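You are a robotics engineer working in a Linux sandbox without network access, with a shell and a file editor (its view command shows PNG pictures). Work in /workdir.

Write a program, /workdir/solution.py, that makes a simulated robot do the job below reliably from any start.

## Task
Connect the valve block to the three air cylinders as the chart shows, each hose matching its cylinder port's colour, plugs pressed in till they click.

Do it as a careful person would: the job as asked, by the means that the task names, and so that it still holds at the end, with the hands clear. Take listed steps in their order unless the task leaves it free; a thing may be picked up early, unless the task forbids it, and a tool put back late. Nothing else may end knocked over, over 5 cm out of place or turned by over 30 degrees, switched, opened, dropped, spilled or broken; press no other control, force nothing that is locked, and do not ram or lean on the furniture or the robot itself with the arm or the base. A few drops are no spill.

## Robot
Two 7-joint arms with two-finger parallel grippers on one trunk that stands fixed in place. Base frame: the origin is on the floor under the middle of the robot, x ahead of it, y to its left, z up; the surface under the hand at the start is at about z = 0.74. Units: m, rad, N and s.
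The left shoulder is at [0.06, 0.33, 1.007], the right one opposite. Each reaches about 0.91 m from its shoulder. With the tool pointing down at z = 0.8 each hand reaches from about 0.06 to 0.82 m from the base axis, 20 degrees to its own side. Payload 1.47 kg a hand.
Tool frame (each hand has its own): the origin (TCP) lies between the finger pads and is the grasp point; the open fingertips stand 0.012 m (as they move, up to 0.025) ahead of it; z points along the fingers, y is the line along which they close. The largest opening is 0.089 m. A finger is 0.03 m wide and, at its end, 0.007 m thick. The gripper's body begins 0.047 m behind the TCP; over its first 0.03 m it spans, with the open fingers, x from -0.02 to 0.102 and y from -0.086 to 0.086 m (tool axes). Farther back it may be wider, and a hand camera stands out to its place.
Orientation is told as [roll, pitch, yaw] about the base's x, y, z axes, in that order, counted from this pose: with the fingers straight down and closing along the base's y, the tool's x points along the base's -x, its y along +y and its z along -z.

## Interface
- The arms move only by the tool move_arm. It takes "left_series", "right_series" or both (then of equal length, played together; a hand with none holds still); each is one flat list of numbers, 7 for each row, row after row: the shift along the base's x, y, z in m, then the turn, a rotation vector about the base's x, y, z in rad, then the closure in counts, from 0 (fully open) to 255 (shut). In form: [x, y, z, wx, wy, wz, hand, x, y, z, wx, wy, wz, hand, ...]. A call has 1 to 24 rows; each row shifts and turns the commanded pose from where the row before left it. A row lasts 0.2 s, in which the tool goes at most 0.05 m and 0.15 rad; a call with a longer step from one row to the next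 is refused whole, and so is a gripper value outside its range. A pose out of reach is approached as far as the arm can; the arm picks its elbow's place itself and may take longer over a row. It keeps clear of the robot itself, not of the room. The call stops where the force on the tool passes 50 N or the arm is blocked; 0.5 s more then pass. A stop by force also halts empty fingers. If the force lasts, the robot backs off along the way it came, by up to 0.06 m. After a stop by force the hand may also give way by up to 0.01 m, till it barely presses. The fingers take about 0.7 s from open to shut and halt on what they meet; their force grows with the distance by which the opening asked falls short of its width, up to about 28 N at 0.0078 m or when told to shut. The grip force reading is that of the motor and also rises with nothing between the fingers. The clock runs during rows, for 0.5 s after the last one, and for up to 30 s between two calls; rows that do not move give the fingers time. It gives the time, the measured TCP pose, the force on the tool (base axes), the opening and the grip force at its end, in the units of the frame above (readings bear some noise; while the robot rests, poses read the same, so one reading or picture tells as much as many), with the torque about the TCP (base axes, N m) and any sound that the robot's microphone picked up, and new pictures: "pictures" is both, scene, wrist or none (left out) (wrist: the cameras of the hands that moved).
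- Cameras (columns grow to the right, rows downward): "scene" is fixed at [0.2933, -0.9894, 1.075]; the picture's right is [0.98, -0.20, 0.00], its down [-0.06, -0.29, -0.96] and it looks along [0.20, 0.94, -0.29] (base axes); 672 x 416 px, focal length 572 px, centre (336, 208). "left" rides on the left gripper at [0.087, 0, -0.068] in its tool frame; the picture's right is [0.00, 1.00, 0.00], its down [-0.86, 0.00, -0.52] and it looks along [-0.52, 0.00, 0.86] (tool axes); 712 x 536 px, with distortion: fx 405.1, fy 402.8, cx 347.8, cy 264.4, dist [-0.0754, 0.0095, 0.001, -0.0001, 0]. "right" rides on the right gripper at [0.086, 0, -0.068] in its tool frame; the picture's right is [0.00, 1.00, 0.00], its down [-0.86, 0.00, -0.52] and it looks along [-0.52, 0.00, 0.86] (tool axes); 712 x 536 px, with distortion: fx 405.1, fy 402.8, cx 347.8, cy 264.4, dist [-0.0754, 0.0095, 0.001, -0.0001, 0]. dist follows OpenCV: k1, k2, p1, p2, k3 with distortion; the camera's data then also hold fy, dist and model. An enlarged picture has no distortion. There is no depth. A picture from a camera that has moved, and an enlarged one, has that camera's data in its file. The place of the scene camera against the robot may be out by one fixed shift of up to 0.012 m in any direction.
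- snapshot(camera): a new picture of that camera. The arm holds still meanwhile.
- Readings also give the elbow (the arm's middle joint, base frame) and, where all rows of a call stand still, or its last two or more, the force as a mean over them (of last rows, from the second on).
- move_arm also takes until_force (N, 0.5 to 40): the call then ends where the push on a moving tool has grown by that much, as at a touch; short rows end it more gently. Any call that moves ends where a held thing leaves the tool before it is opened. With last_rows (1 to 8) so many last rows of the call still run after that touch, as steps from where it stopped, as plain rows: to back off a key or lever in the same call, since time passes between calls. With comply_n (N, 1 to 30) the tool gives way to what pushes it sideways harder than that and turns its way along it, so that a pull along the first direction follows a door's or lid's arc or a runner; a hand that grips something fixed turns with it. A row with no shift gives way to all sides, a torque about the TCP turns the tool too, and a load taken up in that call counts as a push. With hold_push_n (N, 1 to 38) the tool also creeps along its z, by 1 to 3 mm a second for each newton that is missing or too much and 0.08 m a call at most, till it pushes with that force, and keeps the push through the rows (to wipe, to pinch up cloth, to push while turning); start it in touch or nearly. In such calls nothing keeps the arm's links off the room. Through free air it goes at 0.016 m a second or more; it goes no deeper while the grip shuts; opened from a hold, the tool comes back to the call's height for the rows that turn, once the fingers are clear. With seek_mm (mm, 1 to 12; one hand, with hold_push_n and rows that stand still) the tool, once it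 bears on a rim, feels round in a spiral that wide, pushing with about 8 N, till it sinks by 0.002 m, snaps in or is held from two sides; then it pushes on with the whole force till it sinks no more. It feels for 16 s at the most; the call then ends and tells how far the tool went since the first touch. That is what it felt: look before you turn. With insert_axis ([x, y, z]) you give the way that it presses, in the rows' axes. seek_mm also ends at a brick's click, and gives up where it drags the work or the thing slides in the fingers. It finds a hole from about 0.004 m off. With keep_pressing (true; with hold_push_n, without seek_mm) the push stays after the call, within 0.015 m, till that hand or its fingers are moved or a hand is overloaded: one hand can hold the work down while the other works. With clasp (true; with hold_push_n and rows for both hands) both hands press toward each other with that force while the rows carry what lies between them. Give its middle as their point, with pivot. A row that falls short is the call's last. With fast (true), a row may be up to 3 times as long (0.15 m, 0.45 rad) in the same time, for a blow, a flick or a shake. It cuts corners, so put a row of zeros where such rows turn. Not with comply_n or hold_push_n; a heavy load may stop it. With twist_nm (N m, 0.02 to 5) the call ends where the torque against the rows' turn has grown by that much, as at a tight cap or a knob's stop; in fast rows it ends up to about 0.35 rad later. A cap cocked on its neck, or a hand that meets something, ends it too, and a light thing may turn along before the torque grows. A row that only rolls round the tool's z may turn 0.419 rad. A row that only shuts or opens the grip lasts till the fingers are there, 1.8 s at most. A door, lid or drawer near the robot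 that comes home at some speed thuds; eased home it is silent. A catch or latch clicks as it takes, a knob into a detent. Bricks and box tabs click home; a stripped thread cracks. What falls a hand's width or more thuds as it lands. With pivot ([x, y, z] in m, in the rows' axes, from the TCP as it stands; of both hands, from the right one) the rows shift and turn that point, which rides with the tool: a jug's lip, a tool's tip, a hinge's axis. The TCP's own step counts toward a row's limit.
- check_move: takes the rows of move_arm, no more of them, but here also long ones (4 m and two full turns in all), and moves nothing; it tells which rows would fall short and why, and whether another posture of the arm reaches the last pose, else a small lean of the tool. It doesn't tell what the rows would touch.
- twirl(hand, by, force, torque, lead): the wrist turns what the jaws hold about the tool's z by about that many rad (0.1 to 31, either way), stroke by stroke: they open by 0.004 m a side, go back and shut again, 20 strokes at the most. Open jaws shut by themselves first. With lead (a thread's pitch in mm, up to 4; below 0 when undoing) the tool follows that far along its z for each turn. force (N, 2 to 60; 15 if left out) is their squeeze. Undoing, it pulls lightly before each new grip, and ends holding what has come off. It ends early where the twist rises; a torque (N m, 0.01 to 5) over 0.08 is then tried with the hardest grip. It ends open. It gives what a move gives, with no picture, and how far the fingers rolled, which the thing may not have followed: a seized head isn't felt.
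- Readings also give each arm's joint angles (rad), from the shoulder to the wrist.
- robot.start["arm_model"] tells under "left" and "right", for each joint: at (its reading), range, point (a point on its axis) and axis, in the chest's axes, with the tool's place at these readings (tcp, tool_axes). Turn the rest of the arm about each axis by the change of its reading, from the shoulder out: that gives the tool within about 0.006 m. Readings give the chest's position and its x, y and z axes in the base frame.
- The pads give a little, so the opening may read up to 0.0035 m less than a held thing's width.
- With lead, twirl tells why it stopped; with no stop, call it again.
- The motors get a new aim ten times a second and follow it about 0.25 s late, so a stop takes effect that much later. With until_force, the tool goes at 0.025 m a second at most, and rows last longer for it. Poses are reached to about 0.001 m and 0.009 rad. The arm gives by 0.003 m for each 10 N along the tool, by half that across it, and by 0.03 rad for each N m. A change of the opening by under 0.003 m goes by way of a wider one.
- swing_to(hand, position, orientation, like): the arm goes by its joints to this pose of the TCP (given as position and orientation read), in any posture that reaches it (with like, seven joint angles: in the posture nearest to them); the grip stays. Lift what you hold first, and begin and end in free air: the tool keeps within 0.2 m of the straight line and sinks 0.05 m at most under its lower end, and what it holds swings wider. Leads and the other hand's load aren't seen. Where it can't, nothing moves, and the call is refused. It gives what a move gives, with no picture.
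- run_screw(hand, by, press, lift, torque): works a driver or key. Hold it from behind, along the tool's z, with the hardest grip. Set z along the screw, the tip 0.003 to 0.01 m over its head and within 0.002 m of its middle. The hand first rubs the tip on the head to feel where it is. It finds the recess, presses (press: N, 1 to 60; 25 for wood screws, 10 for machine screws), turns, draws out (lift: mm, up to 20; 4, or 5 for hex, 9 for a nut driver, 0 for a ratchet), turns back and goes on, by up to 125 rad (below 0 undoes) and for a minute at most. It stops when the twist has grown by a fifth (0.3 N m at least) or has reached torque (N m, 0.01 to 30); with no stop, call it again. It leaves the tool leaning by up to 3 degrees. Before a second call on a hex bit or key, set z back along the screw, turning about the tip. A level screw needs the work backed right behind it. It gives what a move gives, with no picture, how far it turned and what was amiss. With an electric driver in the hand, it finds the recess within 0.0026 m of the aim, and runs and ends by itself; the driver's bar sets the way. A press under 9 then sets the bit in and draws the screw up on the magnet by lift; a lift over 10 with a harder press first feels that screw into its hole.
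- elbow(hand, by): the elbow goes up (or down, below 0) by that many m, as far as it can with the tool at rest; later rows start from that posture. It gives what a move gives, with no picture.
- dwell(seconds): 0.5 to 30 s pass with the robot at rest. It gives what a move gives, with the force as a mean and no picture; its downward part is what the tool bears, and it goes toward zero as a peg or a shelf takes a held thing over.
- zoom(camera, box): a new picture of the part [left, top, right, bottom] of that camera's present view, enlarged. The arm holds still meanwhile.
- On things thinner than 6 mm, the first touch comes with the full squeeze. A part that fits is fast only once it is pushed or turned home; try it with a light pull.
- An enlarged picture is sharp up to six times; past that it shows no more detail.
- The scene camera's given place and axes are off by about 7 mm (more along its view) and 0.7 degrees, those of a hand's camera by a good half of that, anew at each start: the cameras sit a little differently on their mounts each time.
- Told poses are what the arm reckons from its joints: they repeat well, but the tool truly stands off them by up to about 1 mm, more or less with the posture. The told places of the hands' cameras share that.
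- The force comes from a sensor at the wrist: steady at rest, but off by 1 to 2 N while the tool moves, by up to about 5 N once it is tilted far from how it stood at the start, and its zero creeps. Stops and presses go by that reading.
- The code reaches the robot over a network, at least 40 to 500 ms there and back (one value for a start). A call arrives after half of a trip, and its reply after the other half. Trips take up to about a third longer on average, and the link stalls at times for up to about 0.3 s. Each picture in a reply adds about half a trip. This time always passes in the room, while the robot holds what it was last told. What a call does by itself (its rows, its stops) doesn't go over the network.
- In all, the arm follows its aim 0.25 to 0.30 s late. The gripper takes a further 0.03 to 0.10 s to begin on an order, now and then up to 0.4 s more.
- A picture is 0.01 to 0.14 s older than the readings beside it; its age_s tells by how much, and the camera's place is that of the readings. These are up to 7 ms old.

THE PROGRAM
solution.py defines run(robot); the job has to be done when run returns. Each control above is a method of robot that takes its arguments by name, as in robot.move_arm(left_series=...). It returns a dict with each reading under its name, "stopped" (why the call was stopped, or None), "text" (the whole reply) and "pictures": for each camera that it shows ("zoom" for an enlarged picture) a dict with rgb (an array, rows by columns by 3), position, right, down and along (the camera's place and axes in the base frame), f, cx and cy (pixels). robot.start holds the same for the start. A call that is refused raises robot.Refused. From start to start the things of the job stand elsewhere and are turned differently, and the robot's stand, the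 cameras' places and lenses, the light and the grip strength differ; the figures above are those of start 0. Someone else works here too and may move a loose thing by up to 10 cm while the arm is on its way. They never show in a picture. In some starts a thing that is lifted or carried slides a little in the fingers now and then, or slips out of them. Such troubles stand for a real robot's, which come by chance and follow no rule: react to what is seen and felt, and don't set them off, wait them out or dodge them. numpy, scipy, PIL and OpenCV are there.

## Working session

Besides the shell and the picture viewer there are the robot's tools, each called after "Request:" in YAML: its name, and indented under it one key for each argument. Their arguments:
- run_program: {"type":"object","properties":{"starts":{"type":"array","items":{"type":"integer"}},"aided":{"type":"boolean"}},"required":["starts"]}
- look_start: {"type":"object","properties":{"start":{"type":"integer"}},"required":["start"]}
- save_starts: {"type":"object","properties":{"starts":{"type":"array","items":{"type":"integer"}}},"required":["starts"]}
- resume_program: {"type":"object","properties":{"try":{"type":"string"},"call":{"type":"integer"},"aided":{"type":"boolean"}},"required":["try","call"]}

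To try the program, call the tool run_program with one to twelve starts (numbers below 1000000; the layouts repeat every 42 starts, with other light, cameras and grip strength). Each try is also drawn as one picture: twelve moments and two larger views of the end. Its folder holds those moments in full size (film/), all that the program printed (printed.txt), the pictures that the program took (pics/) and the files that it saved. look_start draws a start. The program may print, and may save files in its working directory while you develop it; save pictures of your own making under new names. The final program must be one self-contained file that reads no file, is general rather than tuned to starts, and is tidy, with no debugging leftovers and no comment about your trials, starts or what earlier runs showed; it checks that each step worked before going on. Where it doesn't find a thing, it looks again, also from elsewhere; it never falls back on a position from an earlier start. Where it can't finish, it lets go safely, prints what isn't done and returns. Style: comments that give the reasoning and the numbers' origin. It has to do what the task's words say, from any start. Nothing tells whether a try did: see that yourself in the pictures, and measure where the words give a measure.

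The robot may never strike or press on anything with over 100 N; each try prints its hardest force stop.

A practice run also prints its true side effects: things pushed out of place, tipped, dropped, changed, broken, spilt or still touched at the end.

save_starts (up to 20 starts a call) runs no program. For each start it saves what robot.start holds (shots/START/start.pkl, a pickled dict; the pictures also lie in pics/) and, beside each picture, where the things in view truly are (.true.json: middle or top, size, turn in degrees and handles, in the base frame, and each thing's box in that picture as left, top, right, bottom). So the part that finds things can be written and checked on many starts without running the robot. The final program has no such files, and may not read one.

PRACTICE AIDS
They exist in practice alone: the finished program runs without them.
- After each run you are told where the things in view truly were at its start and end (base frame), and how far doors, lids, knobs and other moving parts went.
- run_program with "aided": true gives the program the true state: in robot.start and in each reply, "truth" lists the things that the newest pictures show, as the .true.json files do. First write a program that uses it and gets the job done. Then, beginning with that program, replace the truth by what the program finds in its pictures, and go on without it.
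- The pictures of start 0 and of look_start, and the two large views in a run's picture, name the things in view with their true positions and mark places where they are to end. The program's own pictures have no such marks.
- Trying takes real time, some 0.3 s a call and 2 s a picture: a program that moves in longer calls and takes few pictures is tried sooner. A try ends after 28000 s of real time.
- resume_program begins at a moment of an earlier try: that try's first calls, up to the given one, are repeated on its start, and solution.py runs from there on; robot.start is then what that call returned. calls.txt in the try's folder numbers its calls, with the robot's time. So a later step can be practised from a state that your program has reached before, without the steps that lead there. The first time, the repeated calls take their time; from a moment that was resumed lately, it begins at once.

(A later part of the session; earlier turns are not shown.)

```bash
cd /workdir; ls; ls dev dev/p runs; wc -l dev/p/*.py dev/*.py; cat dev/p/a_head.py dev/p/b_view.py
```

```text
dev
pics
runs
shots
solution.py
start0
view
dev:
ba.py
cam.py
core.py
e1.py
e2.py
e3.py
e4.py
e5.py
e6.py
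e7.py
fake.py
geo.py
gr.py
kin.py
kin2.py
lib0.py
m.py
mont.py
off.py
p
pp.py
reach.py
t1.py
t2.py
t3.py
t4.py
t5.py
top.py
x1.py
x2.py

dev/p:
a_head.py
b_view.py
c_room.py
d_arm.py
e_survey.py
f_plugs.py
g_plan.py

runs:
002_start1
005_start0
006_start0
007_start0
008_start0
009_start0
010_start0
010_start42
010_start5
011_start0
012_start0
013_start0
014_start0
015_start0
015_start15
015_start21
015_start3
015_start30
015_start9
    66 dev/p/a_head.py
   119 dev/p/b_view.py
   121 dev/p/c_room.py
   215 dev/p/d_arm.py
   180 dev/p/e_survey.py
   121 dev/p/f_plugs.py
    97 dev/p/g_plan.py
    48 dev/ba.py
    23 dev/cam.py
   919 dev/core.py
    28 dev/e1.py
    14 dev/e2.py
    15 dev/e3.py
    12 dev/e4.py
    19 dev/e5.py
    24 dev/e6.py
    17 dev/e7.py
    20 dev/fake.py
    31 dev/geo.py
    11 dev/gr.py
    35 dev/kin.py
    28 dev/kin2.py
   109 dev/lib0.py
     6 dev/m.py
    15 dev/mont.py
    48 dev/off.py
    15 dev/pp.py
    17 dev/reach.py
    14 dev/t1.py
    17 dev/t2.py
    10 dev/t3.py
    22 dev/t4.py
    10 dev/t5.py
    10 dev/top.py
    75 dev/x1.py
   108 dev/x2.py
  2639 total
"""Connect the valve block to the three air cylinders as the chart shows."""
import itertools
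import re

import cv2
import numpy as np
from scipy import ndimage
from scipy.optimize import least_squares
from scipy.spatial.transform import Rotation

X, Y, Z = np.eye(3)
DOWN = np.diag([-1.0, 1.0, -1.0])   # the tool's axes at orientation [0, 0, 0]
COLOURS = ("red", "blue")

# Sizes in m, measured by triangulation in the hand cameras' pictures.
TABLE = 0.74                        # from the task
PORT_Z = TABLE + 0.040              # the tops of the valve block and of the cylinders
HOLE_R, RING_R = 0.004, 0.01375     # a port's hole, the coloured ring round a cylinder's port
PIN_R, PIN_L = 0.0035, 0.014        # a plug, from its tip backward: brass pin,
BARREL_R, BARREL_L = 0.007, 0.028   # coloured barrel
SLEEVE_L = 0.008                    # and black sleeve
HOSE_R, HOSE_L = 0.00225, 0.42

# The ports in the fixture's frame: origin in the middle of the valve block's row of holes,
# x toward the cylinders, y to the left. Valve ports and cylinders are counted from the left.
PORTS = {("valve", k): (0.0, 0.105 - 0.042 * k) for k in range(6)}
PORTS.update({(colour, k): (x, 0.095 - 0.095 * k)
              for colour, x in (("blue", 0.092), ("red", 0.172)) for k in range(3)})


class Trouble(Exception):
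    """A step did not work; the caller looks again and tries anew."""


def unit(v):
    v = np.asarray(v, float)
    return v / np.maximum(np.linalg.norm(v, axis=-1, keepdims=True), 1e-12)


def norm(v):
    return np.linalg.norm(v, axis=-1)


def turn(vector):
    """The rotation matrix of a rotation vector."""
    return cv2.Rodrigues(np.asarray(vector, float))[0]


def about(axis, degrees):
    return turn(np.asarray(axis, float) * np.radians(degrees))


def turn_between(first, second):
    """The rotation vector that turns the first set of axes into the second."""
    return Rotation.from_matrix(second @ first.T).as_rotvec()


def leaning(azimuth, lean):
    """Tool axes: fingers leaning from straight down toward the azimuth, camera on that side."""
    return about(Z, azimuth) @ about(Y, -lean) @ about(Z, 180) @ DOWN


def between(first, second, share):
    """The pose that share of the way from one (position, axes) to another."""
    return (first[0] + share * (second[0] - first[0]),
            turn(share * turn_between(first[1], second[1])) @ first[1])


# ---------------------------------------------------------------- pictures

class View:
    """A hand camera's picture, freed of distortion, with maps of its colours."""

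    def __init__(self, picture, tool, camera):
        self.tool, self.camera = tool, camera
        self.fields, self.screen = {}, None
        self.told = (np.array(picture["position"], float),
                     np.array([picture["right"], picture["down"], picture["along"]], float).T)
        self.lens = np.array([[picture["f"], 0, picture["cx"]],
                              [0, picture.get("fy", picture["f"]), picture["cy"]], [0, 0, 1.0]])
        self.f = picture["f"]
        rgb = np.ascontiguousarray(picture["rgb"])
        if picture.get("dist") is not None:
            rgb = cv2.undistort(rgb, self.lens, np.array(picture["dist"], float))
        self.aim(camera.error)
        self.paint(cv2.GaussianBlur(rgb.astype(np.float32), (0, 0), 0.6))

    def aim(self, error):
        """Correct the camera's told place by a shift and a turn in the tool's axes."""
        self.position = self.told[0] + self.tool[1] @ error[:3]
        self.axes = turn(self.tool[1] @ error[3:]) @ self.told[1]
        self.matrix = self.lens @ self.axes.T

    def paint(self, rgb):
        """Maps that are about 1 on a colour, 0.5 on its edge and 0 on the table.

        They use the logarithms of red and blue over green, less those of the table, which
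        cancels brightness and colour cast. Red lies near (1.2, 0), blue near (-0.7, 0.75),
        brass near (0.15, -0.9) and white near (-0.1, 0.2)."""
        logs = np.log(rgb + 6)
        red, blue = logs[..., 0] - logs[..., 1], logs[..., 2] - logs[..., 1]
        if self.camera.cast is None:        # a camera's first picture shows mostly table
            self.camera.cast = np.median(red[:300]), np.median(blue[:300])
        red, blue = red - self.camera.cast[0], blue - self.camera.cast[1]
        self.light = rgb.max(2)
        maps = {"red": np.minimum(red / 0.8, 1.5 + blue / 0.7),
                "blue": np.minimum((blue - red) / 1.16, blue / 0.6),
                "brass": np.minimum(-blue / 0.66, 1.7 - red / 0.4)}
        maps["dark"] = 1.6 - 2.2 * self.light / (0.7 * np.median(self.light))
        self.maps = {name: np.clip(m, 0, 1).astype(np.float32) for name, m in maps.items()}

    def project(self, points):
        """Pixels (column, row) of points in the base frame, and their depths."""
        seen = (points - self.position) @ self.matrix.T
        depth = np.maximum(seen[..., 2], 1e-3)
        return seen[..., :2] / depth[..., None], depth

    def rays(self, pixels):
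        pixels = np.asarray(pixels, float)
        ones = np.ones(pixels.shape[:-1] + (1,))
        return unit(np.concatenate([pixels, ones], -1) @ np.linalg.inv(self.matrix).T)

    def at_height(self, pixels, z):
        rays = self.rays(pixels)
        return self.position + rays * ((z - self.position[2]) / rays[..., 2])[..., None]

    def sample(self, image, points, outside=0.0):
        pixels = self.project(points)[0]
        return ndimage.map_coordinates(image, [pixels[..., 1], pixels[..., 0]], order=1,
                                       cval=outside)

    def shade(self, room, hands):
        """Note how far each line of sight runs before it meets a fixed thing or a hand.

        The hands are given as (pose, opening); half the picture's resolution is enough."""
        rows, columns = self.light.shape
        rays = self.rays(np.indices((columns // 2 + 1, rows // 2 + 1)).T * 2)
        screen = (room.reach(self.position, rays) * (rays @ self.axes[:, 2])).astype(np.float32)
        for (position, axes), width in hands:
            for box in hand_boxes(width)[:10]:
                corners = np.array(list(itertools.product(*(box + [[-.001], [.001]]).T)))
                corners[:, 2] = np.maximum(corners[:, 2], -0.08)
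                pixels, depth = self.project(position + corners @ axes.T)
                if depth.min() > 0.01:
                    cover = np.zeros(screen.shape, np.uint8)
                    cv2.fillConvexPoly(cover, cv2.convexHull((pixels / 2).astype(np.int32)), 1)
                    screen[cover > 0] = np.minimum(screen[cover > 0], depth.min())
        self.screen = screen
        return self

    def inside(self, name, points):
        """How deep (m) the points appear inside that colour: below 0 outside, NaN if hidden."""
        if name not in self.fields:         # at twice the resolution, for fractions of a pixel
            mask = (cv2.resize(self.maps[name], None, fx=2, fy=2) > 0.5).astype(np.uint8)
            inner, outer = (cv2.distanceTransform(m, cv2.DIST_L2, 5) for m in (mask, 1 - mask))
            self.fields[name] = np.where(mask, inner - 0.5, 0.5 - np.minimum(outer, 1e4)) / 2
        pixels, depth = self.project(points)
        framed = np.clip(pixels, 4, np.array(self.light.shape[::-1]) - 5)
        column, row = np.moveaxis((2 * framed + 1).astype(int), -1, 0)
        seen = (framed == pixels).all(-1) & (depth < self.screen[row // 4, column // 4] + 0.004)
        return np.where(seen, self.fields[name][row, column] * depth / self.f, np.nan)

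    def flat(self, image, corner, column_step, row_step, size):
        """The image as it lies on a plane, given by a corner and the steps of one pixel."""
        warp = self.matrix @ np.array([column_step, row_step, corner - self.position]).T
        return cv2.warpPerspective(image, warp, size, flags=cv2.INTER_LINEAR | cv2.WARP_INVERSE_MAP)


class Camera:
    """What is learnt about one hand's camera during the job."""

    PLACE = np.array([0.087, 0, -0.068])    # in the tool frame, from the task
    SLANT = 31.0                            # degrees between its view and the tool's z
    LIFT = 9.0                              # aim this far above the middle, clear of the fingers

    def __init__(self):
        self.error, self.cast = np.zeros(6), None

    @classmethod
    def pose(cls, eye, target, azimuth):
        """The tool's pose that shows the target from the eye, picture's top toward the azimuth."""
        along = unit(target - eye)
        tilt = turn(unit(np.cross(-Z, along)) * np.arccos(-along[2]))
        axes = tilt @ leaning(azimuth, cls.SLANT - cls.LIFT)
        return eye - axes @ cls.PLACE, axes
```

```bash
cd /workdir; cat dev/p/c_room.py dev/p/d_arm.py
```

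```text
# ---------------------------------------------------------------- what the hands may not hit

def hand_boxes(width):
    """The hand as boxes (low corner, high corner) in the tool frame, at a small opening.

    The fingers come first. Their sizes are the task's; the rest was measured in pictures of
    one hand taken by the other."""
    w = width / 2
    finger = [(-.015, .015, w, w + .007, -.017, .025),          # pad
              (-.008, .008, w, w + .0135, -.020, .016),         # its backing
              (-.015, .015, w, w + .020, -.050, -.016),         # links
              (-.007, .007, w, w + .051, -.075, -.035)]         # knuckle
    boxes = [b for f in finger for b in (f, f[:2] + (-f[3], -f[2]) + f[4:])]
    boxes += [(-.030, .030, -.052, .052, -.100, -.047),         # body
              (-.037, .037, -.052, .052, -.190, -.100),
              (-.056, -.030, -.016, .016, -.122, -.082),        # block on its back
              (.072, .107, -.013, .013, -.101, -.066),          # camera
              (.035, .080, -.006, .006, -.130, -.087)]          # and its stalk
    return np.array(boxes).reshape(-1, 3, 2).transpose(0, 2, 1)


def hand_points(width):
    """Points along the edges of the hand's boxes."""
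    points = []
    for low, high in hand_boxes(width):
        counts = np.ceil((high - low) / 0.012).astype(int)
        index = np.indices(counts + 1).reshape(3, -1).T
        on_edge = ((index == 0) | (index == counts)).sum(1) >= 2
        points.append(low + index[on_edge] / counts * (high - low))
    return np.concatenate(points)


def hand_gaps(pose, width, points):
    """Distances from points (rows) to the hand's boxes (columns), below 0 inside."""
    local = ((np.reshape(points, (-1, 3)) - pose[0]) @ pose[1])[:, None]
    boxes = hand_boxes(width)
    out = np.maximum(boxes[:, 0] - local, local - boxes[:, 1])
    return norm(np.maximum(out, 0)) + np.minimum(out.max(2), 0)


HAND_RADII = np.array([.03, .06, .055, .025])


def hand_spheres(position, axes):
    """The fingers, the body (twice) and the camera as spheres (HAND_RADII), for many poses."""
    middles = np.array([(0, 0, 0), (0, 0, -.07), (0, 0, -.13), (.087, 0, -.085)])
    return position[:, None] + middles @ axes.transpose(0, 2, 1)


class Room:
    """The fixed things, each as a solid bounded by six planes."""

    def __init__(self):
        self.normals, self.offsets = np.zeros((0, 6, 3)), np.zeros((0, 6))
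        self.origin, self.axes = None, np.eye(3)
        self.ports = {}
        self.hoses = np.zeros((0, 3))       # points on the hoses that stand up from the table
        self.add_box((0.2, -2, 0), (2, 2, TABLE), np.zeros(3), np.eye(3))

    def add(self, normals, offsets):
        self.normals = np.concatenate([self.normals, [normals]])
        self.offsets = np.concatenate([self.offsets, [offsets]])

    def add_box(self, low, high, origin=None, axes=None):
        origin, axes = (self.origin, self.axes) if origin is None else (origin, axes)
        normals = np.concatenate([axes.T, -axes.T])
        self.add(normals, normals @ origin + np.concatenate([high, -np.array(low)]))

    def add_fixture(self, origin, yaw):
        """Valve block, cylinders and the walls round the table, measured from the valve row."""
        self.origin, self.axes = np.array([origin[0], origin[1], 0.0]), turn(yaw * Z)
        self.ports = {key: self.place(x, y, PORT_Z) for key, (x, y) in PORTS.items()}
        self.add_box((-.033, -.126, 0), (.024, .126, PORT_Z))
        self.add_box((-.058, -.112, 0), (0, .112, PORT_Z - .004))        # solenoids
        self.add_box((-.018, -.151, 0), (.010, .151, TABLE + .005))      # screw tabs
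        for y in (-.095, 0, .095):
            self.add_box((.062, y - .024, 0), (.197, y + .024, PORT_Z + .001))
            self.add_box((.190, y - .010, 0), (.240, y + .010, PORT_Z - .010))   # piston rod
        self.add_box((.112, -.143, 0), (.146, .143, TABLE + .005))
        self.add_box((-2, .600, 0), (2, 2, 3))
        self.add_box((.555, -2, 0), (2, 2, 3))

    def add_chart(self, corner, axes, width, height):
        """The leaning board with all that is behind it; axes: along, up and out of its face."""
        along, up, out = axes.T
        back, top = -unit(out * [1, 1, 0]), corner + height * up
        normals = np.array([out, along, -along, Z, back, -back])
        points = [corner, corner + width * along, corner, top, top + 0.05 * back, corner]
        self.add(normals, np.sum(normals * points, 1) + 0.005)

    def place(self, x, y, z):
        return self.origin + self.axes @ (x, y, z)

    def local(self, points):
        return (points - self.origin) @ self.axes

    def gaps(self, points):
        """Each point's distance from the nearest solid (a little short of it near edges)."""
        planes = np.reshape(points, (-1, 3)) @ self.normals.reshape(-1, 3).T - self.offsets.ravel()
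        return planes.reshape(len(planes), -1, 6).max(2).min(1)

    def reach(self, eye, rays):
        """How far each ray runs from the eye before it meets a solid other than the table."""
        reach, rays = np.full(rays.shape[:-1], 9, np.float32), rays.astype(np.float32)
        for normals, offsets in zip(self.normals[1:], self.offsets[1:]):
            slope = np.tensordot(normals.astype(np.float32), rays, (1, -1)) + 1e-9
            meets = (offsets - normals @ eye).astype(np.float32)[:, None, None] / slope
            enter = np.where(slope < 0, meets, -9).max(0)
            leave = np.where(slope > 0, meets, 9).min(0)
            reach = np.where((0 < enter) & (enter < leave), np.minimum(reach, enter), reach)
        return reach

    def brushing(self, position, axes, middles):
        """For each of many poses, a cost per metre of way for brushing through standing hoses."""
        if not len(self.hoses):
            return np.zeros(len(position))
        spheres = np.concatenate([hand_spheres(position, axes), middles[:, -3:]], 1)
        radii = np.append(HAND_RADII, [.06, .05, .05]) + 0.01
        return 200 * np.maximum(radii - norm(spheres[:, :, None] - self.hoses).min(2), 0).max(1)


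# ---------------------------------------------------------------- moving the arms

class Link:
    """The robot's controls, with the latest readings kept at hand."""

    def __init__(self, robot):
        self.robot, self.readings = robot, dict(robot.start)

    def call(self, control, **arguments):
        try:
            reply = getattr(self.robot, control)(**arguments)
        except self.robot.Refused as refusal:
            raise Trouble(f"{control} was refused: {refusal}") from None
        self.readings.update(reply)
        return reply


class Arm:
    """One arm. Long moves go by its joints, in a posture that is worked out and checked here,
    because long rows let the elbow drift down toward the table; short moves go by rows."""

    # The weights keep the elbow up (joint 3) and the wrist unflipped (joints 5 and 7).
    POSTURE = np.array([0, 0, 1.0, 0, 0.25, 0, 0.1])
    LINK_RADII = np.array([0.075] * 4 + [0.06] * 3 + [0.05] * 2)
    CORNERS = np.array([corner for box in hand_boxes(0.03) for corner in itertools.product(*box.T)])

    def __init__(self, link, room, name):
        self.link, self.room, self.name = link, room, name
        self.side = 1 if name == "left" else -1
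        start = link.robot.start
        model, chest = start["arm_model"][name], np.array(start["chest position"])
        self.at = np.array(model["at"])
        self.low, self.high = np.array(model["range"]).T
        self.points, self.axes = np.array(model["point"]) + chest, unit(model["axis"])
        self.tool = np.array(model["tcp"]) + chest, np.array(model["tool_axes"]).T
        self.closure = 0
        self.camera, self.other = Camera(), None
        self.chance = np.random.default_rng(0)

    def reading(self, name):
        return np.array(self.link.readings[f"{self.name}_{name}"], float)

    def pose(self):
        angles = Rotation.from_euler("xyz", self.reading("orientation"))
        return self.reading("position"), angles.as_matrix() @ DOWN

    def joints(self):
        return self.reading("joint angles")

    def width(self):
        return float(self.reading("gripper_width"))

    def forward(self, joints):
        """The tool's pose and each joint's point and axis at these angles."""
        spin, shift, points, axes = np.eye(3), np.zeros(3), [], []
        for point, axis, angle in zip(self.points, self.axes, joints - self.at):
            points.append(spin @ point + shift)
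            axes.append(spin @ axis)
            step = turn(axes[-1] * angle)
            spin, shift = step @ spin, step @ (shift - points[-1]) + points[-1]
        return (spin @ self.tool[0] + shift, spin @ self.tool[1]), np.array(points), np.array(axes)

    def solve(self, pose, seed=None):
        """Joint angles for the pose by damped least squares, or None if it is out of reach."""
        wrist = pose[0] - 0.25 * pose[1][:, 2] - self.points[0]
        if norm(wrist) > 0.74:
            return None
        if seed is None:
            heading = np.arctan2(wrist[1], wrist[0]) * self.axes[0, 2]
            seed = np.array([heading, 0.3, 0, 1.9, 0, 0.5, 0])
        joints = seed
        for count in range(50):
            (position, axes), points, joint_axes = self.forward(joints)
            error = np.concatenate([pose[0] - position,
                                    0.3 * cv2.Rodrigues(pose[1] @ axes.T)[0].ravel()])
            jacobian = np.vstack([np.cross(joint_axes, position - points).T, 0.3 * joint_axes.T])
            damping = max(1e-3 * 0.6 ** count, 1e-6)
            step = np.linalg.solve(jacobian.T @ jacobian + damping * np.diag(self.POSTURE + 0.5),
                                   jacobian.T @ error - damping * self.POSTURE * joints)
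            size = np.abs(step).max()
            joints = np.clip(joints + step * min(1, 0.4 / max(size, 1e-9)),
                             self.low + 0.12, self.high - 0.12)
            if count > 10 and size < 5e-3:
                break
        return joints if norm(error) < 1e-3 else None

    def shapes(self, path):
        """For many postures at once: the tool's positions and axes, and the middles of spheres
        (LINK_RADII) that hold the arm from its elbow to the flange."""
        path = np.reshape(path, (-1, 7))
        spin, shift, points = np.eye(3)[None], np.zeros((1, 3)), []
        for point, axis, angles in zip(self.points, self.axes, (path - self.at).T):
            points.append(spin @ point + shift)
            spin = spin @ Rotation.from_rotvec(np.outer(angles, axis)).as_matrix()
            shift = points[-1] - spin @ point
        position, axes = spin @ self.tool[0] + shift, spin @ self.tool[1]
        back = [position - behind * axes[..., 2] for behind in (0.24, 0.19)]
        return position, axes, np.stack([*np.linspace(points[3], points[4], 7), *back], 1)

    def link_gaps(self, middles):
        """The room left between the links and the fixed things, for each posture."""
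        return (self.room.gaps(middles).reshape(len(middles), -1) - self.LINK_RADII).min(1)

    def gaps(self, position, axes, middles):
        """The room left between this arm and the fixed things or the other arm."""
        hand = position[:, None] + self.CORNERS @ axes.transpose(0, 2, 1)
        fixed = np.minimum(self.room.gaps(hand).reshape(len(hand), -1).min(1),
                           self.link_gaps(middles))
        other = self.other.shapes(self.other.joints())
        theirs = np.concatenate([other[2], hand_spheres(*other[:2])], 1)[0]
        mine = np.concatenate([middles, hand_spheres(position, axes)], 1)
        radii = np.append(self.LINK_RADII, HAND_RADII)
        apart = norm(mine[:, :, None] - theirs) - radii[:, None] - radii
        return np.minimum(fixed, apart.min((1, 2)) - 0.02)

    def path_cost(self, path, wish):
        """What speaks against swinging through these postures; 100 or more forbids it."""
        steps = [np.linspace(a, b, 2 + int(np.abs(b - a).max() / 0.05))[1:]
                 for a, b in zip(path, path[1:])]
        position, axes, middles = self.shapes(np.concatenate([path[:1]] + steps))
        gaps = self.gaps(position, axes, middles)
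        # No nearer to anything than at the two ends, and in between 0.03 m off if possible.
        least = min(0.012, gaps[0] - 0.003, gaps[-1] - 0.003)
        lengths = np.append(0, norm(np.diff(position, axis=0)) + 0.002)
        cost = 100 * (gaps.min() < least) + lengths @ (1 + 200 * np.maximum(0.03 - gaps, 0))
        cost += 0.05 * sum(np.abs(b - a).max() + 1 for a, b in zip(path, path[1:]))
        cost += lengths @ self.room.brushing(position, axes, middles)
        return cost + (lengths @ wish(position, axes) if wish else 0)

    def travel(self, pose, joints=None, wish=None):
        """Swing to the pose, straight or by way of the one or two poses that cost least."""
        start = self.joints()
        joints = self.solve(pose) if joints is None else joints
        if joints is None:
            raise Trouble(f"the {self.name} arm does not reach there")
        paths = [(self.path_cost(np.array([start, joints]), wish), [(pose, joints)])]
        direct = norm(pose[0] - self.pose()[0]) + 0.05 * np.abs(joints - start).max()
        for count in range(60):
            if min(cost for cost, _ in paths) < 1.3 * direct + 0.15 + 0.003 * count:
                break
            stops = []
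            shift = self.chance.normal(0, 0.05, 3) + 0.05 * Z
            for share in ([0.5], [0.15, 0.85], [0.3, 0.7])[count % 3]:
                seed = start + share * (joints - start)
                position, axes = self.forward(seed)[0]
                position = position + shift + self.chance.normal(0, 0.03, 3)
                stops.append(((position, axes), self.solve((position, axes), seed)))
            if all(stop[1] is not None for stop in stops):
                stops.append((pose, joints))
                paths.append((self.path_cost(np.array([start] + [q for _, q in stops]), wish), stops))
        cost, stops = min(paths, key=lambda path: path[0])
        if cost >= 100:
            raise Trouble(f"the {self.name} arm has no free way there")
        for stop in stops:
            self.swing(*stop)

    def swing(self, pose, joints):
        angles = Rotation.from_matrix(pose[1] @ DOWN).as_euler("xyz")
        reply = self.link.call("swing_to", hand=self.name, position=pose[0].tolist(),
                               orientation=angles.tolist(), like=joints.tolist())
        if reply["stopped"] or norm(self.pose()[0] - pose[0]) > 0.01:
            raise Trouble(f"the {self.name} arm was stopped on its way")

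    def rows(self, rows, **options):
        series = [float(v) for row in rows for v in (*row, self.closure)]
        return self.link.call("move_arm", **{f"{self.name}_series": series}, **options)

    def slide(self, position, axes=None, step=0.02, **options):
        """A short straight move by rows."""
        here, now = self.pose()
        change = np.concatenate([position - here, turn_between(now, now if axes is None else axes)])
        count = int(np.clip(np.ceil(max(norm(change[:3]) / step, norm(change[3:]) / 0.1)), 1, 24))
        return self.rows([change / count] * count, **options)

    def grip(self, width):
        """Open to that width (0.089 m over 255 counts, less steep near shut) or, with 0, shut."""
        self.closure = int(np.clip(round(255 - width / 0.00034), 0, 255))
        self.rows([np.zeros(6)])

    def aim(self, eye, target):
        """Bring the camera to the eye, or as near to it as can be, looking at the target."""
        easy = np.array([0.42, 0.22 * self.side, 1.17])
        for share in (0, 0.2, 0.4, 0.7, 1):
            options = []
            for azimuth in range(-90, 91, 30):
                pose = Camera.pose(eye + share * (easy - eye), target, azimuth)
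                joints = self.solve(pose)
                if joints is not None and self.gaps(*self.shapes(joints))[0] > 0.03:
                    effort = np.abs(joints - self.joints()).max() + self.POSTURE @ joints ** 2
                    options.append((effort, pose, joints))
            if options:
                return self.travel(*min(options, key=lambda option: option[0])[1:])
        raise Trouble(f"the {self.name} camera does not get there")

    def park(self):
        """Up and to the side, out of the other arm's way."""
        self.travel((np.array([0.30, 0.36 * self.side, 1.08]), leaning(0, 0)))

    def picture(self):
        picture = self.link.call("snapshot", camera=self.name)["pictures"][self.name]
        return View(picture, self.pose(), self.camera)

    def close_up(self, point, radius):
        """An enlarged picture of what lies within that radius of the point."""
        lens = self.link.robot.start["pictures"][self.name]
        position, axes = self.pose()
        x, y, z = about(Y, -Camera.SLANT).T @ ((point - position) @ axes - Camera.PLACE)
        half = np.clip(lens["f"] * radius / max(z, 0.02), 45, 260) * np.array([4 / 3, 1])
        middle = np.array([lens["cx"], lens["cy"]]) + lens["f"] * np.array([y, -x]) / max(z, 0.02)
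        middle = np.clip(middle, half, lens["rgb"].shape[1::-1] - half)
        box = [int(v) for v in (*(middle - half), *(middle + half))]
        picture = self.link.call("zoom", camera=self.name, box=box)["pictures"]["zoom"]
        return View(picture, self.pose(), self.camera)
```

```bash
cd /workdir; cat dev/p/e_survey.py dev/p/f_plugs.py dev/p/g_plan.py
```

```text
# ---------------------------------------------------------------- the fixture and the chart

def ring_score(view, colour, corner, cell, size):
    """A top view of how much a coloured ring is centred on each cell of the ports' plane."""
    top = view.flat(view.maps[colour], corner, cell * Y, cell * X, size)
    radius = norm(np.indices((21, 21)).T - 10) * cell
    ring = (radius > HOLE_R + 0.002) & (radius < RING_R - 0.001)
    around = (radius > RING_R + 0.002) & (radius < RING_R + 0.006)
    return cv2.filter2D(top, -1, ring / ring.sum() - around / around.sum())


def find_fixture(view):
    """The fixture's (x, y, yaw) from the pattern of its six rings, or None."""
    corner, cell, size = np.array([0.2, -0.5, PORT_Z]), 0.002, (500, 400)
    scores = {colour: ring_score(view, colour, corner, cell, size) for colour in COLOURS}
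    best = (0.55, None)                     # more than half of the pattern has to be there
    for yaw in np.radians(np.arange(-30, 31, 2)):
        total = 0
        for (colour, _), (x, y) in PORTS.items():
            if colour in scores:
                row, column, _ = turn(yaw * Z) @ (x, y, 0) / cell
                total += cv2.warpAffine(scores[colour], np.float32([[1, 0, -column], [0, 1, -row]]),
                                        size) / 6
        row, column = np.unravel_index(total.argmax(), total.shape)
        if total.max() > best[0]:
            best = (total.max(), np.array([corner[0] + row * cell, corner[1] + column * cell, yaw]))
    return best[1]


def port_pixel(view, kind, port):
    """Where the picture shows a port's ring or hole, or None if it is not plainly seen."""
    cell, radius = 0.0004, HOLE_R if kind == "valve" else RING_R
    for slack in (0.009, 0.004, 0.003):
        half = int((radius + slack) / cell)
        grid = (np.indices((2 * half + 1,) * 2).transpose(1, 2, 0) - half) * cell
        points = port + np.concatenate([grid, 0 * grid[..., :1]], -1)
        light, distance = view.sample(view.light, points, np.nan), norm(grid)
        if np.isnan(light).any():
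            return None
        if kind == "valve":
            share = np.clip((1 - light / np.percentile(light, 70) - 0.2) / 0.35, 0, 1)
        else:
            share = np.clip((view.sample(view.maps[kind], points) - 0.35) / 0.5, 0, 1)
            share[distance < (RING_R - slack - 0.001)] = 1
        share *= distance < radius + slack
        if share.sum() < 20:
            return None
        port = port + np.append(np.tensordot(share, grid, 2) / share.sum(), 0)
    # A hose across the port, or a finger before it, spoils the round outline.
    wrong = np.abs(share - (distance < radius))[np.abs(distance - radius) > 0.0012]
    return view.project(port)[0] if wrong.sum() * cell ** 2 < 0.04 * np.pi * radius ** 2 else None


def calibrate(views, place):
    """Fit the fixture's place and both cameras' mounting errors to the ports in the views."""
    cameras = list(dict.fromkeys(view.camera for view in views))

    def settle(values):
        for camera, error in zip(cameras, values[3:].reshape(-1, 6)):
            camera.error = error.copy()
        for view in views:
            view.aim(view.camera.error)
        axes = turn(values[2] * Z)
        return {key: np.append(values[:2], PORT_Z) + axes @ (*xy, 0) for key, xy in PORTS.items()}

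    def misses(values):
        ports = settle(values)
        # In pixels; the task puts a camera's error at about 4 mm and 0.4 degrees.
        prior = values[3:].reshape(-1, 6) / ([0.004] * 3 + [0.007] * 3)
        return np.concatenate([view.project(ports[key])[0] - pixel for view, key, pixel in seen]
                              + [0.5 * prior.ravel()])

    values = np.concatenate([place] + [camera.error for camera in cameras])
    for _ in range(3):
        seen = [(view, key, port_pixel(view, key[0], port))
                for key, port in settle(values).items() for view in views]
        seen = [item for item in seen if item[2] is not None]
        if any(sum(item[0].camera is camera for item in seen) < 12 for camera in cameras):
            raise Trouble("too few ports were seen")
        values = least_squares(misses, values, loss="soft_l1", x_scale=0.001).x
    if np.median(np.abs(misses(values))) > 1.0:
        raise Trouble("the ports do not fit the fixture's measures")
    return values[:3]


class Chart:
    """The chart: a board that leans on the table, with a dot for each port and a line for
    each hose. Places on it are in m from its lower left corner."""

    WIDTH, HEIGHT, LEAN = 0.42, 0.30, 28.5
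    DOTS = {("valve", k): (0.040 + 0.0359 * k, 0.0654) for k in range(6)}
    DOTS.update({(colour, k): (0.0475 + 0.082 * k, height)
                 for colour, height in (("blue", 0.148), ("red", 0.220)) for k in range(3)})

    def __init__(self, view):
        """Find the board by its dots: the two outer red ones propose a pose, all twelve vote."""
        self.view = view
        dots = {colour: self.round_blobs(colour) for colour in COLOURS}
        dots["valve"] = np.concatenate([dots["red"], dots["blue"]])
        if min(len(found) for found in dots.values()) < 3:
            raise Trouble("the chart is not in view")

        def misses(pose):
            self.stand(pose)
            offsets = [view.project(self.point(*xy))[0] - dots[kind]
                       for (kind, _), xy in self.DOTS.items()]
            return np.concatenate([offset[norm(offset).argmin()] for offset in offsets])

        self.stand([0, 0, 0, self.LEAN])
        first, last = self.point(*self.DOTS["red", 0]), self.point(*self.DOTS["red", 2])
        proposals = []
        for left, right in itertools.permutations(view.at_height(dots["red"], first[2]), 2):
            if abs(norm(right - left) - norm(last - first)) < 0.02:
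                yaw = np.degrees(np.arctan2(right[0] - left[0], left[1] - right[1]))
                proposals.append([*(left - about(Z, yaw) @ first)[:2], yaw, self.LEAN])
        if not proposals:
            raise Trouble("the chart is not in view")
        pose = min(proposals, key=lambda pose: np.minimum(np.abs(misses(pose)), 10).sum())
        pose = least_squares(misses, pose, loss="cauchy", f_scale=2, x_scale=[1e-3, 1e-3, 1, 1]).x
        if (norm(misses(pose).reshape(-1, 2)) < 4).sum() < 9:
            raise Trouble("the chart's dots were not made out")

    def round_blobs(self, colour):
        mask = (self.view.maps[colour] > 0.5).astype(np.uint8)
        thick = cv2.distanceTransform(mask, cv2.DIST_L2, 5) > 3.2      # lines are thinner
        _, _, stats, middles = cv2.connectedComponentsWithStats(thick.astype(np.uint8))
        return middles[stats[:, 2:4].max(1) < 18]

    def stand(self, pose):
        x, y, yaw, lean = pose
        self.corner = np.array([x, y, TABLE + 0.003])
        self.axes = about(Z, yaw) @ about(Y, lean) @ np.array([-Y, Z, -X]).T

    def point(self, along, up):
        return self.corner + self.axes @ (along, up, 0)

    def lines(self):
        """The hoses as (colour, valve port, cylinder), all counted as they are drawn."""
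        hoses, valves = [], set(range(6))
        for colour in COLOURS:
            drawn = np.zeros((6, 3))
            for valve, cylinder in np.ndindex(6, 3):
                line = np.linspace(self.point(*self.DOTS["valve", valve]),
                                   self.point(*self.DOTS[colour, cylinder]), 60)
                ink = [self.view.sample(self.view.maps[colour], line + shift * self.axes[:, 0])
                       for shift in (-0.0015, 0, 0.0015)]
                drawn[valve, cylinder] = (np.max(ink, 0) > 0.4).mean()
            choice = max(itertools.permutations(valves, 3), key=lambda c: drawn[c, range(3)].sum())
            if drawn[choice, range(3)].min() < 0.6:     # other lines cross it here and there
                raise Trouble("the chart's lines were not made out")
            hoses += [(colour, valve, cylinder) for cylinder, valve in enumerate(choice)]
            valves -= set(choice)
        return hoses

    def cylinder_order(self, view, room):
        """For each cylinder on the chart, the real one that bears the same name."""
        cell = 0.0004
        along, up, _ = self.axes.T * cell
        drawn = [word(self.view, self.point(self.DOTS["red", k][0] - 0.040, 0.264), along, -up,
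                      (200, 58)) for k in range(3)]
        real = [word(view, room.place(0.144, PORTS["red", k][1] + 0.021, PORT_Z),
                     -cell * room.axes[:, 1], -cell * room.axes[:, 0], (105, 60)) for k in range(3)]
        alike = np.array(drawn) @ np.array(real).T
        order = max(itertools.permutations(range(3)), key=lambda o: alike[range(3), o].sum())
        # Only a plain match overrules the order in which they are drawn.
        return order if alike[range(3), order].sum() > np.trace(alike) + 0.5 else (0, 1, 2)


def word(view, corner, column_step, row_step, size):
    """The dark lettering in a field, cut out and scaled to a unit vector for comparing."""
    light = view.flat(view.light, corner, column_step, row_step, size)
    ink = np.clip(1 - light / max(np.percentile(light, 80), 1), 0, 1)
    rows, columns = np.nonzero(ink > 0.4)
    if len(rows) < 50:
        return np.zeros(32 * 8)
    ink = ink[rows.min():rows.max() + 1, columns.min():columns.max() + 1]
    ink = cv2.resize(ink, (32, 8), interpolation=cv2.INTER_AREA).ravel()
    return unit(ink - ink.mean())


# ---------------------------------------------------------------- plugs and hoses

class Plug:
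    """A plug by its pin's tip and the way in which the pin points."""

    LENGTH = PIN_L + BARREL_L + SLEEVE_L

    def __init__(self, colour, tip, way):
        self.colour, self.tip, self.way = colour, np.array(tip, float), unit(way)

    def at(self, behind):
        """The point or points on its axis that far behind the tip."""
        return self.tip - np.multiply.outer(behind, self.way)

    def middle(self):
        return self.at(PIN_L + BARREL_L / 2)

    def spheres(self):
        """Rows of middle and radius."""
        behind = np.array([.003, .009, .018, .025, .032, .038, .046])
        return np.column_stack([self.at(behind), [PIN_R] * 2 + [BARREL_R] * 4 + [.004]])

    def carried(self, pose):
        """This plug, given in the tool frame, in the base frame."""
        return Plug(self.colour, pose[0] + pose[1] @ self.tip, pose[1] @ self.way)

    def seen_from(self, pose):
        """This plug in the frame of the tool at that pose."""
        return Plug(self.colour, (self.tip - pose[0]) @ pose[1], self.way @ pose[1])


def plug_misfit(views, colour, tips, ways):
    """For many trial plugs, how badly each view shows them: rows of views, in mm squared.

    A plug is taken as a chain of balls, each of which has to appear inside its own colour:
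    three in the pin, three in the barrel, one in the sleeve. Where another part of the plug
    stands before a ball, only its free part is asked for. NaN where a view shows too little."""
    misfits = []
    for view in views:
        cos = np.sum(ways * unit(tips - 0.025 * ways - view.position), 1)[:, None]
        sin, rear, front = np.sqrt(1 - cos ** 2), cos > 0, cos <= 0     # seen from there
        pin, barrel, sleeve = np.array([.0035, .007, .0105]), np.array([.021, .028, .035]), .0455
        face, back = PIN_L, PIN_L + BARREL_L
        parts = [("brass", pin, PIN_R, np.where(rear, (face - pin) * sin - BARREL_R * cos, 1)),
                 (colour, barrel, BARREL_R, np.where(rear, (back - barrel) * sin - 0.0045 * cos,
                                                     (barrel - face) * sin + PIN_R * cos)),
                 ("dark", [sleeve], 0.0028, np.where(front, (sleeve - back) * sin + BARREL_R * cos,
                                                     0.0045 * sin - HOSE_R * cos))]
        short = []
        for name, behind, radius, free in parts:
            depth = view.inside(name, tips[:, None] - ways[:, None] * np.array(behind)[:, None])
            lack = np.clip(np.minimum(radius, free) + 0.0004 - depth, 0, None) * 1000
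            short.append(np.where(free > -0.001, lack, np.nan))
        short = np.concatenate(short, 1)
        known = np.isfinite(short)
        # Large misses count less than squared, since a hose may lie across any one ball.
        cost = np.where(known, 4 * np.log1p(np.nan_to_num(short) ** 2 / 4), 1.0).mean(1)
        misfits.append(np.where(known.sum(1) >= 3, cost, np.nan))
    return np.array(misfits)


def mean_misfit(misfits, unseen):
    """The mean over the views; one more, imagined view keeps what few views show from winning."""
    known = np.isfinite(misfits)
    return (np.nansum(misfits, 0) + unseen) / (known.sum(0) + 1)


def fit_plug(views, room, guess, spread=0.003, swing=0.15):
    """The plug near the guess that suits the views best, by drawing ever closer trials."""
    chance = np.random.default_rng(0)
    middles = guess.middle() + chance.normal(0, spread, (500, 3))
    ways = unit(guess.way + chance.normal(0, swing, (500, 3)))
    for _ in range(12):
        tips = middles + (PIN_L + BARREL_L / 2) * ways
        sunk = sum(np.maximum(radius - 0.0005 - room.gaps(tips - behind * ways), 0)
                   for behind, radius in ((.002, PIN_R), (.018, BARREL_R), (.040, BARREL_R)))
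        cost = mean_misfit(plug_misfit(views, guess.colour, tips, ways), 3) + 300 * sunk
        best = np.argsort(cost)[:30]
        plug = Plug(guess.colour, tips[best[0]], ways[best[0]])
        plug.misfit = cost[best[0]]
        elite = np.hstack([middles, ways])[best]
        # Differences among the best trials give steps that suit the shape of the valley.
        first, second, third = chance.integers(30, size=(3, 250))
        trials = elite[first // 3] + 0.7 * (elite[second] - elite[third])
        trials += chance.normal(0, 1, trials.shape) * ([0.0002] * 3 + [0.008] * 3)
        trials = np.vstack([elite, trials])
        middles, ways = trials[:, :3], unit(trials[:, 3:])
    return plug


def find_plugs(views, room, colour):
    """The loose plugs of that colour: thick patches on which the views agree, with a brass pin."""
    spots = [np.zeros((0, 3))]
    for view in views:
        mask = (view.maps[colour] > 0.5).astype(np.uint8)
        thickness = cv2.distanceTransform(mask, cv2.DIST_L2, 5)
        peaks = np.argwhere((thickness >= cv2.dilate(thickness, np.ones((5, 5)))) & (thickness > 3.5))
        peaks = peaks[np.unique(peaks // 5, axis=0, return_index=True)[1], ::-1]
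        points = view.at_height(peaks[:, None], np.arange(TABLE - 0.02, TABLE + 0.20, 0.002))
        spots.append(points.reshape(-1, 3))
    spots = np.concatenate(spots)
    lack = np.clip(6.5 - 1000 * np.array([view.inside(colour, spots) for view in views]), 0, 5)
    score = mean_misfit(lack, 3.5)
    spots, score = spots[score < 2.6], score[score < 2.6]
    spots = spots[np.argsort(score)]
    spots = spots[room.gaps(spots) > 0.003]
    plugs = []
    for _ in range(40):
        if not len(spots):
            break
        plug = fit_plug(views, room, Plug(colour, spots[0] + 0.028 * Z, Z), 0.003, 50)
        plug = fit_plug(views, room, plug, 0.002, 0.1) if plug.misfit < 4 else plug
        taken = norm(spots - spots[0]) < 0.007
        pinned = sum(view.inside("brass", plug.at(0.005)) > 0 for view in views) >= 2
        if plug.misfit < 3 and pinned and all(norm(plug.at(.01) - p.at(.01)) > .005 for p in plugs):
            plugs.append(plug)
            taken |= norm(spots[:, None] - plug.at(np.array([.018, .028, .038]))).min(1) < 0.008
        spots = spots[~taken]
    return plugs


# ---------------------------------------------------------------- choosing grips and approaches

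OPENING = 0.026                 # 6 mm of play on each side of a barrel
OUTLINE = hand_points(OPENING)
HOVER = 0.02                    # height of the pin's tip over its port before the last descent


def gripping(plug, angle, roll, behind, bite):
    """The tool's pose for a grip on the barrel.

    The tool leans back over the hose so that its z makes the angle with the pin, and is rolled
    round the plug. The pads' leading corner lies that far behind the barrel's face, and their
    lowest corner reaches by the bite past the barrel's axis."""
    way = plug.way
    up = about(way, roll) @ unit(Z + 1e-3 * X - way * (way @ (Z + 1e-3 * X)))
    cos, sin = np.cos(np.radians(angle)), np.sin(np.radians(angle))
    x, z = -sin * way - cos * up, cos * way - sin * up
    corner = plug.at(PIN_L + behind) + (max(0.030 * cos, 0) - bite) * up
    return corner + 0.015 * x - 0.025 * z, np.array([x, np.cross(z, x), z]).T


def crowding(pose, width, spheres):
    """How deep (m) the hand stands in the spheres."""
    if not len(spheres):
        return 0.0
    return max(0.0, (spheres[:, 3] - hand_gaps(pose, width, spheres[:, :3]).min(1)).max())


def grips(arm, plug, angles, behinds, solid, soft):
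    """The free grips on a plug as (cost, angle, pose, joints), the best first.

    Solid spheres (plugs) may not be met; soft ones (hoses) may be brushed, but not pinched."""
    solid, soft = (s[norm(s[:, :3] - plug.tip) < 0.3] for s in (solid, soft))
    both, found = np.concatenate([solid, soft]), []
    for angle, roll, behind in itertools.product(angles, range(-180, 180, 15), behinds):
        for bite in (0.009, 0.0072, 0.0056, 0.004):
            pose = position, axes = gripping(plug, angle, roll, behind, bite)
            if axes[2, 2] < -0.45 and arm.room.gaps(position + OUTLINE @ axes.T).min() > 0.001:
                break
        else:
            continue
        above = [(position + height * Z, axes) for height in (0, 0.012, 0.025, 0.05)]
        if any(crowding(p, OPENING, solid) > 0.001 for p in above):
            continue
        if any(arm.room.gaps(p + OUTLINE @ axes.T).min() < 0.001 for p, _ in above[1:]):
            continue
        local = np.abs((both[:, :3] - position) @ axes - (0, 0, 0.004)) - (.015, OPENING / 2, .021)
        pinched = (both[:, 3] - local.max(1)).max(initial=0)
        joints = arm.solve(pose)
        high = None if joints is None else arm.solve(above[-1], joints)
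        if pinched > 0.001 or high is None or arm.link_gaps(arm.shapes([joints, high])[2]).min() < 0.005:
            continue
        cost = (abs(angle - angles[0]) / 20 + abs(axes[2, 1]) + 400 * max(0.0056 - bite, 0)
                + 100 * abs(behind - behinds[0]) + 60 * crowding(pose, OPENING, soft)
                + 200 * crowding(pose, OPENING, soft[norm(soft[:, :3] - position) < 0.04]))
        found.append((cost, angle, pose, high))
    return sorted(found, key=lambda grip: grip[0])


def upright(held, tip, azimuth):
    """The tool's pose that stands the held plug upright with its tip there."""
    axes = leaning(azimuth, np.degrees(np.arctan2(-held.way[0], held.way[2])))
    return tip - axes @ held.tip, axes


def entries(arm, held, key, solid, soft):
    """The free ways into a port as (cost, azimuth, outer point, joints there), the best first.

    The hand comes in like a spear from the outer point, so that it parts standing hoses
    and can leave the same way."""
    port, found = arm.room.ports[key], []
    for azimuth in range(-90, 91, 10):
        back = -about(Z, azimuth) @ X
        outer = port + HOVER * Z + (0.05 if key[0] == "valve" else 0.11) * (back + 0.4 * Z)
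        tips = [port - PIN_L * Z, port + HOVER * Z, (port + HOVER * Z + outer) / 2, outer]
        poses = [upright(held, tip, azimuth) for tip in tips]
        pins = np.linspace(tips[1], outer, 12)
        body = OUTLINE[OUTLINE[:, 2] < -0.02]
        gap = arm.room.gaps(poses[0][0] + body @ poses[0][1].T).min()
        if len(solid):
            gap = min(gap, (norm(pins[:, None] - solid[:, :3]) - solid[:, 3]).min() - BARREL_R,
                      *((hand_gaps(pose, OPENING, solid[:, :3]).min(1) - solid[:, 3]).min()
                        for pose in poses))
        low = arm.solve(poses[0]) if gap > 0.002 else None
        joints = None if low is None else arm.solve(poses[-1], low)
        if joints is None or np.abs(joints - low).max() > 0.9:
            continue
        if arm.link_gaps(arm.shapes([low, joints])[2]).min() < 0.005:
            continue
        brushed = sum((hand_gaps(pose, OPENING, soft[:, :3]).min(1) < 0.008).sum() for pose in poses)
        wanted = -arm.side * (10 if key[0] == "valve" else 40)
        cost = 150 * max(0.012 - gap, 0) + 0.02 * brushed + abs(azimuth - wanted) / 100
        cost += 0.3 * np.abs(joints - low).max() + 0.5 * abs(low[2])
        found.append((cost, azimuth, outer, joints))
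    return sorted(found, key=lambda entry: entry[0])
```

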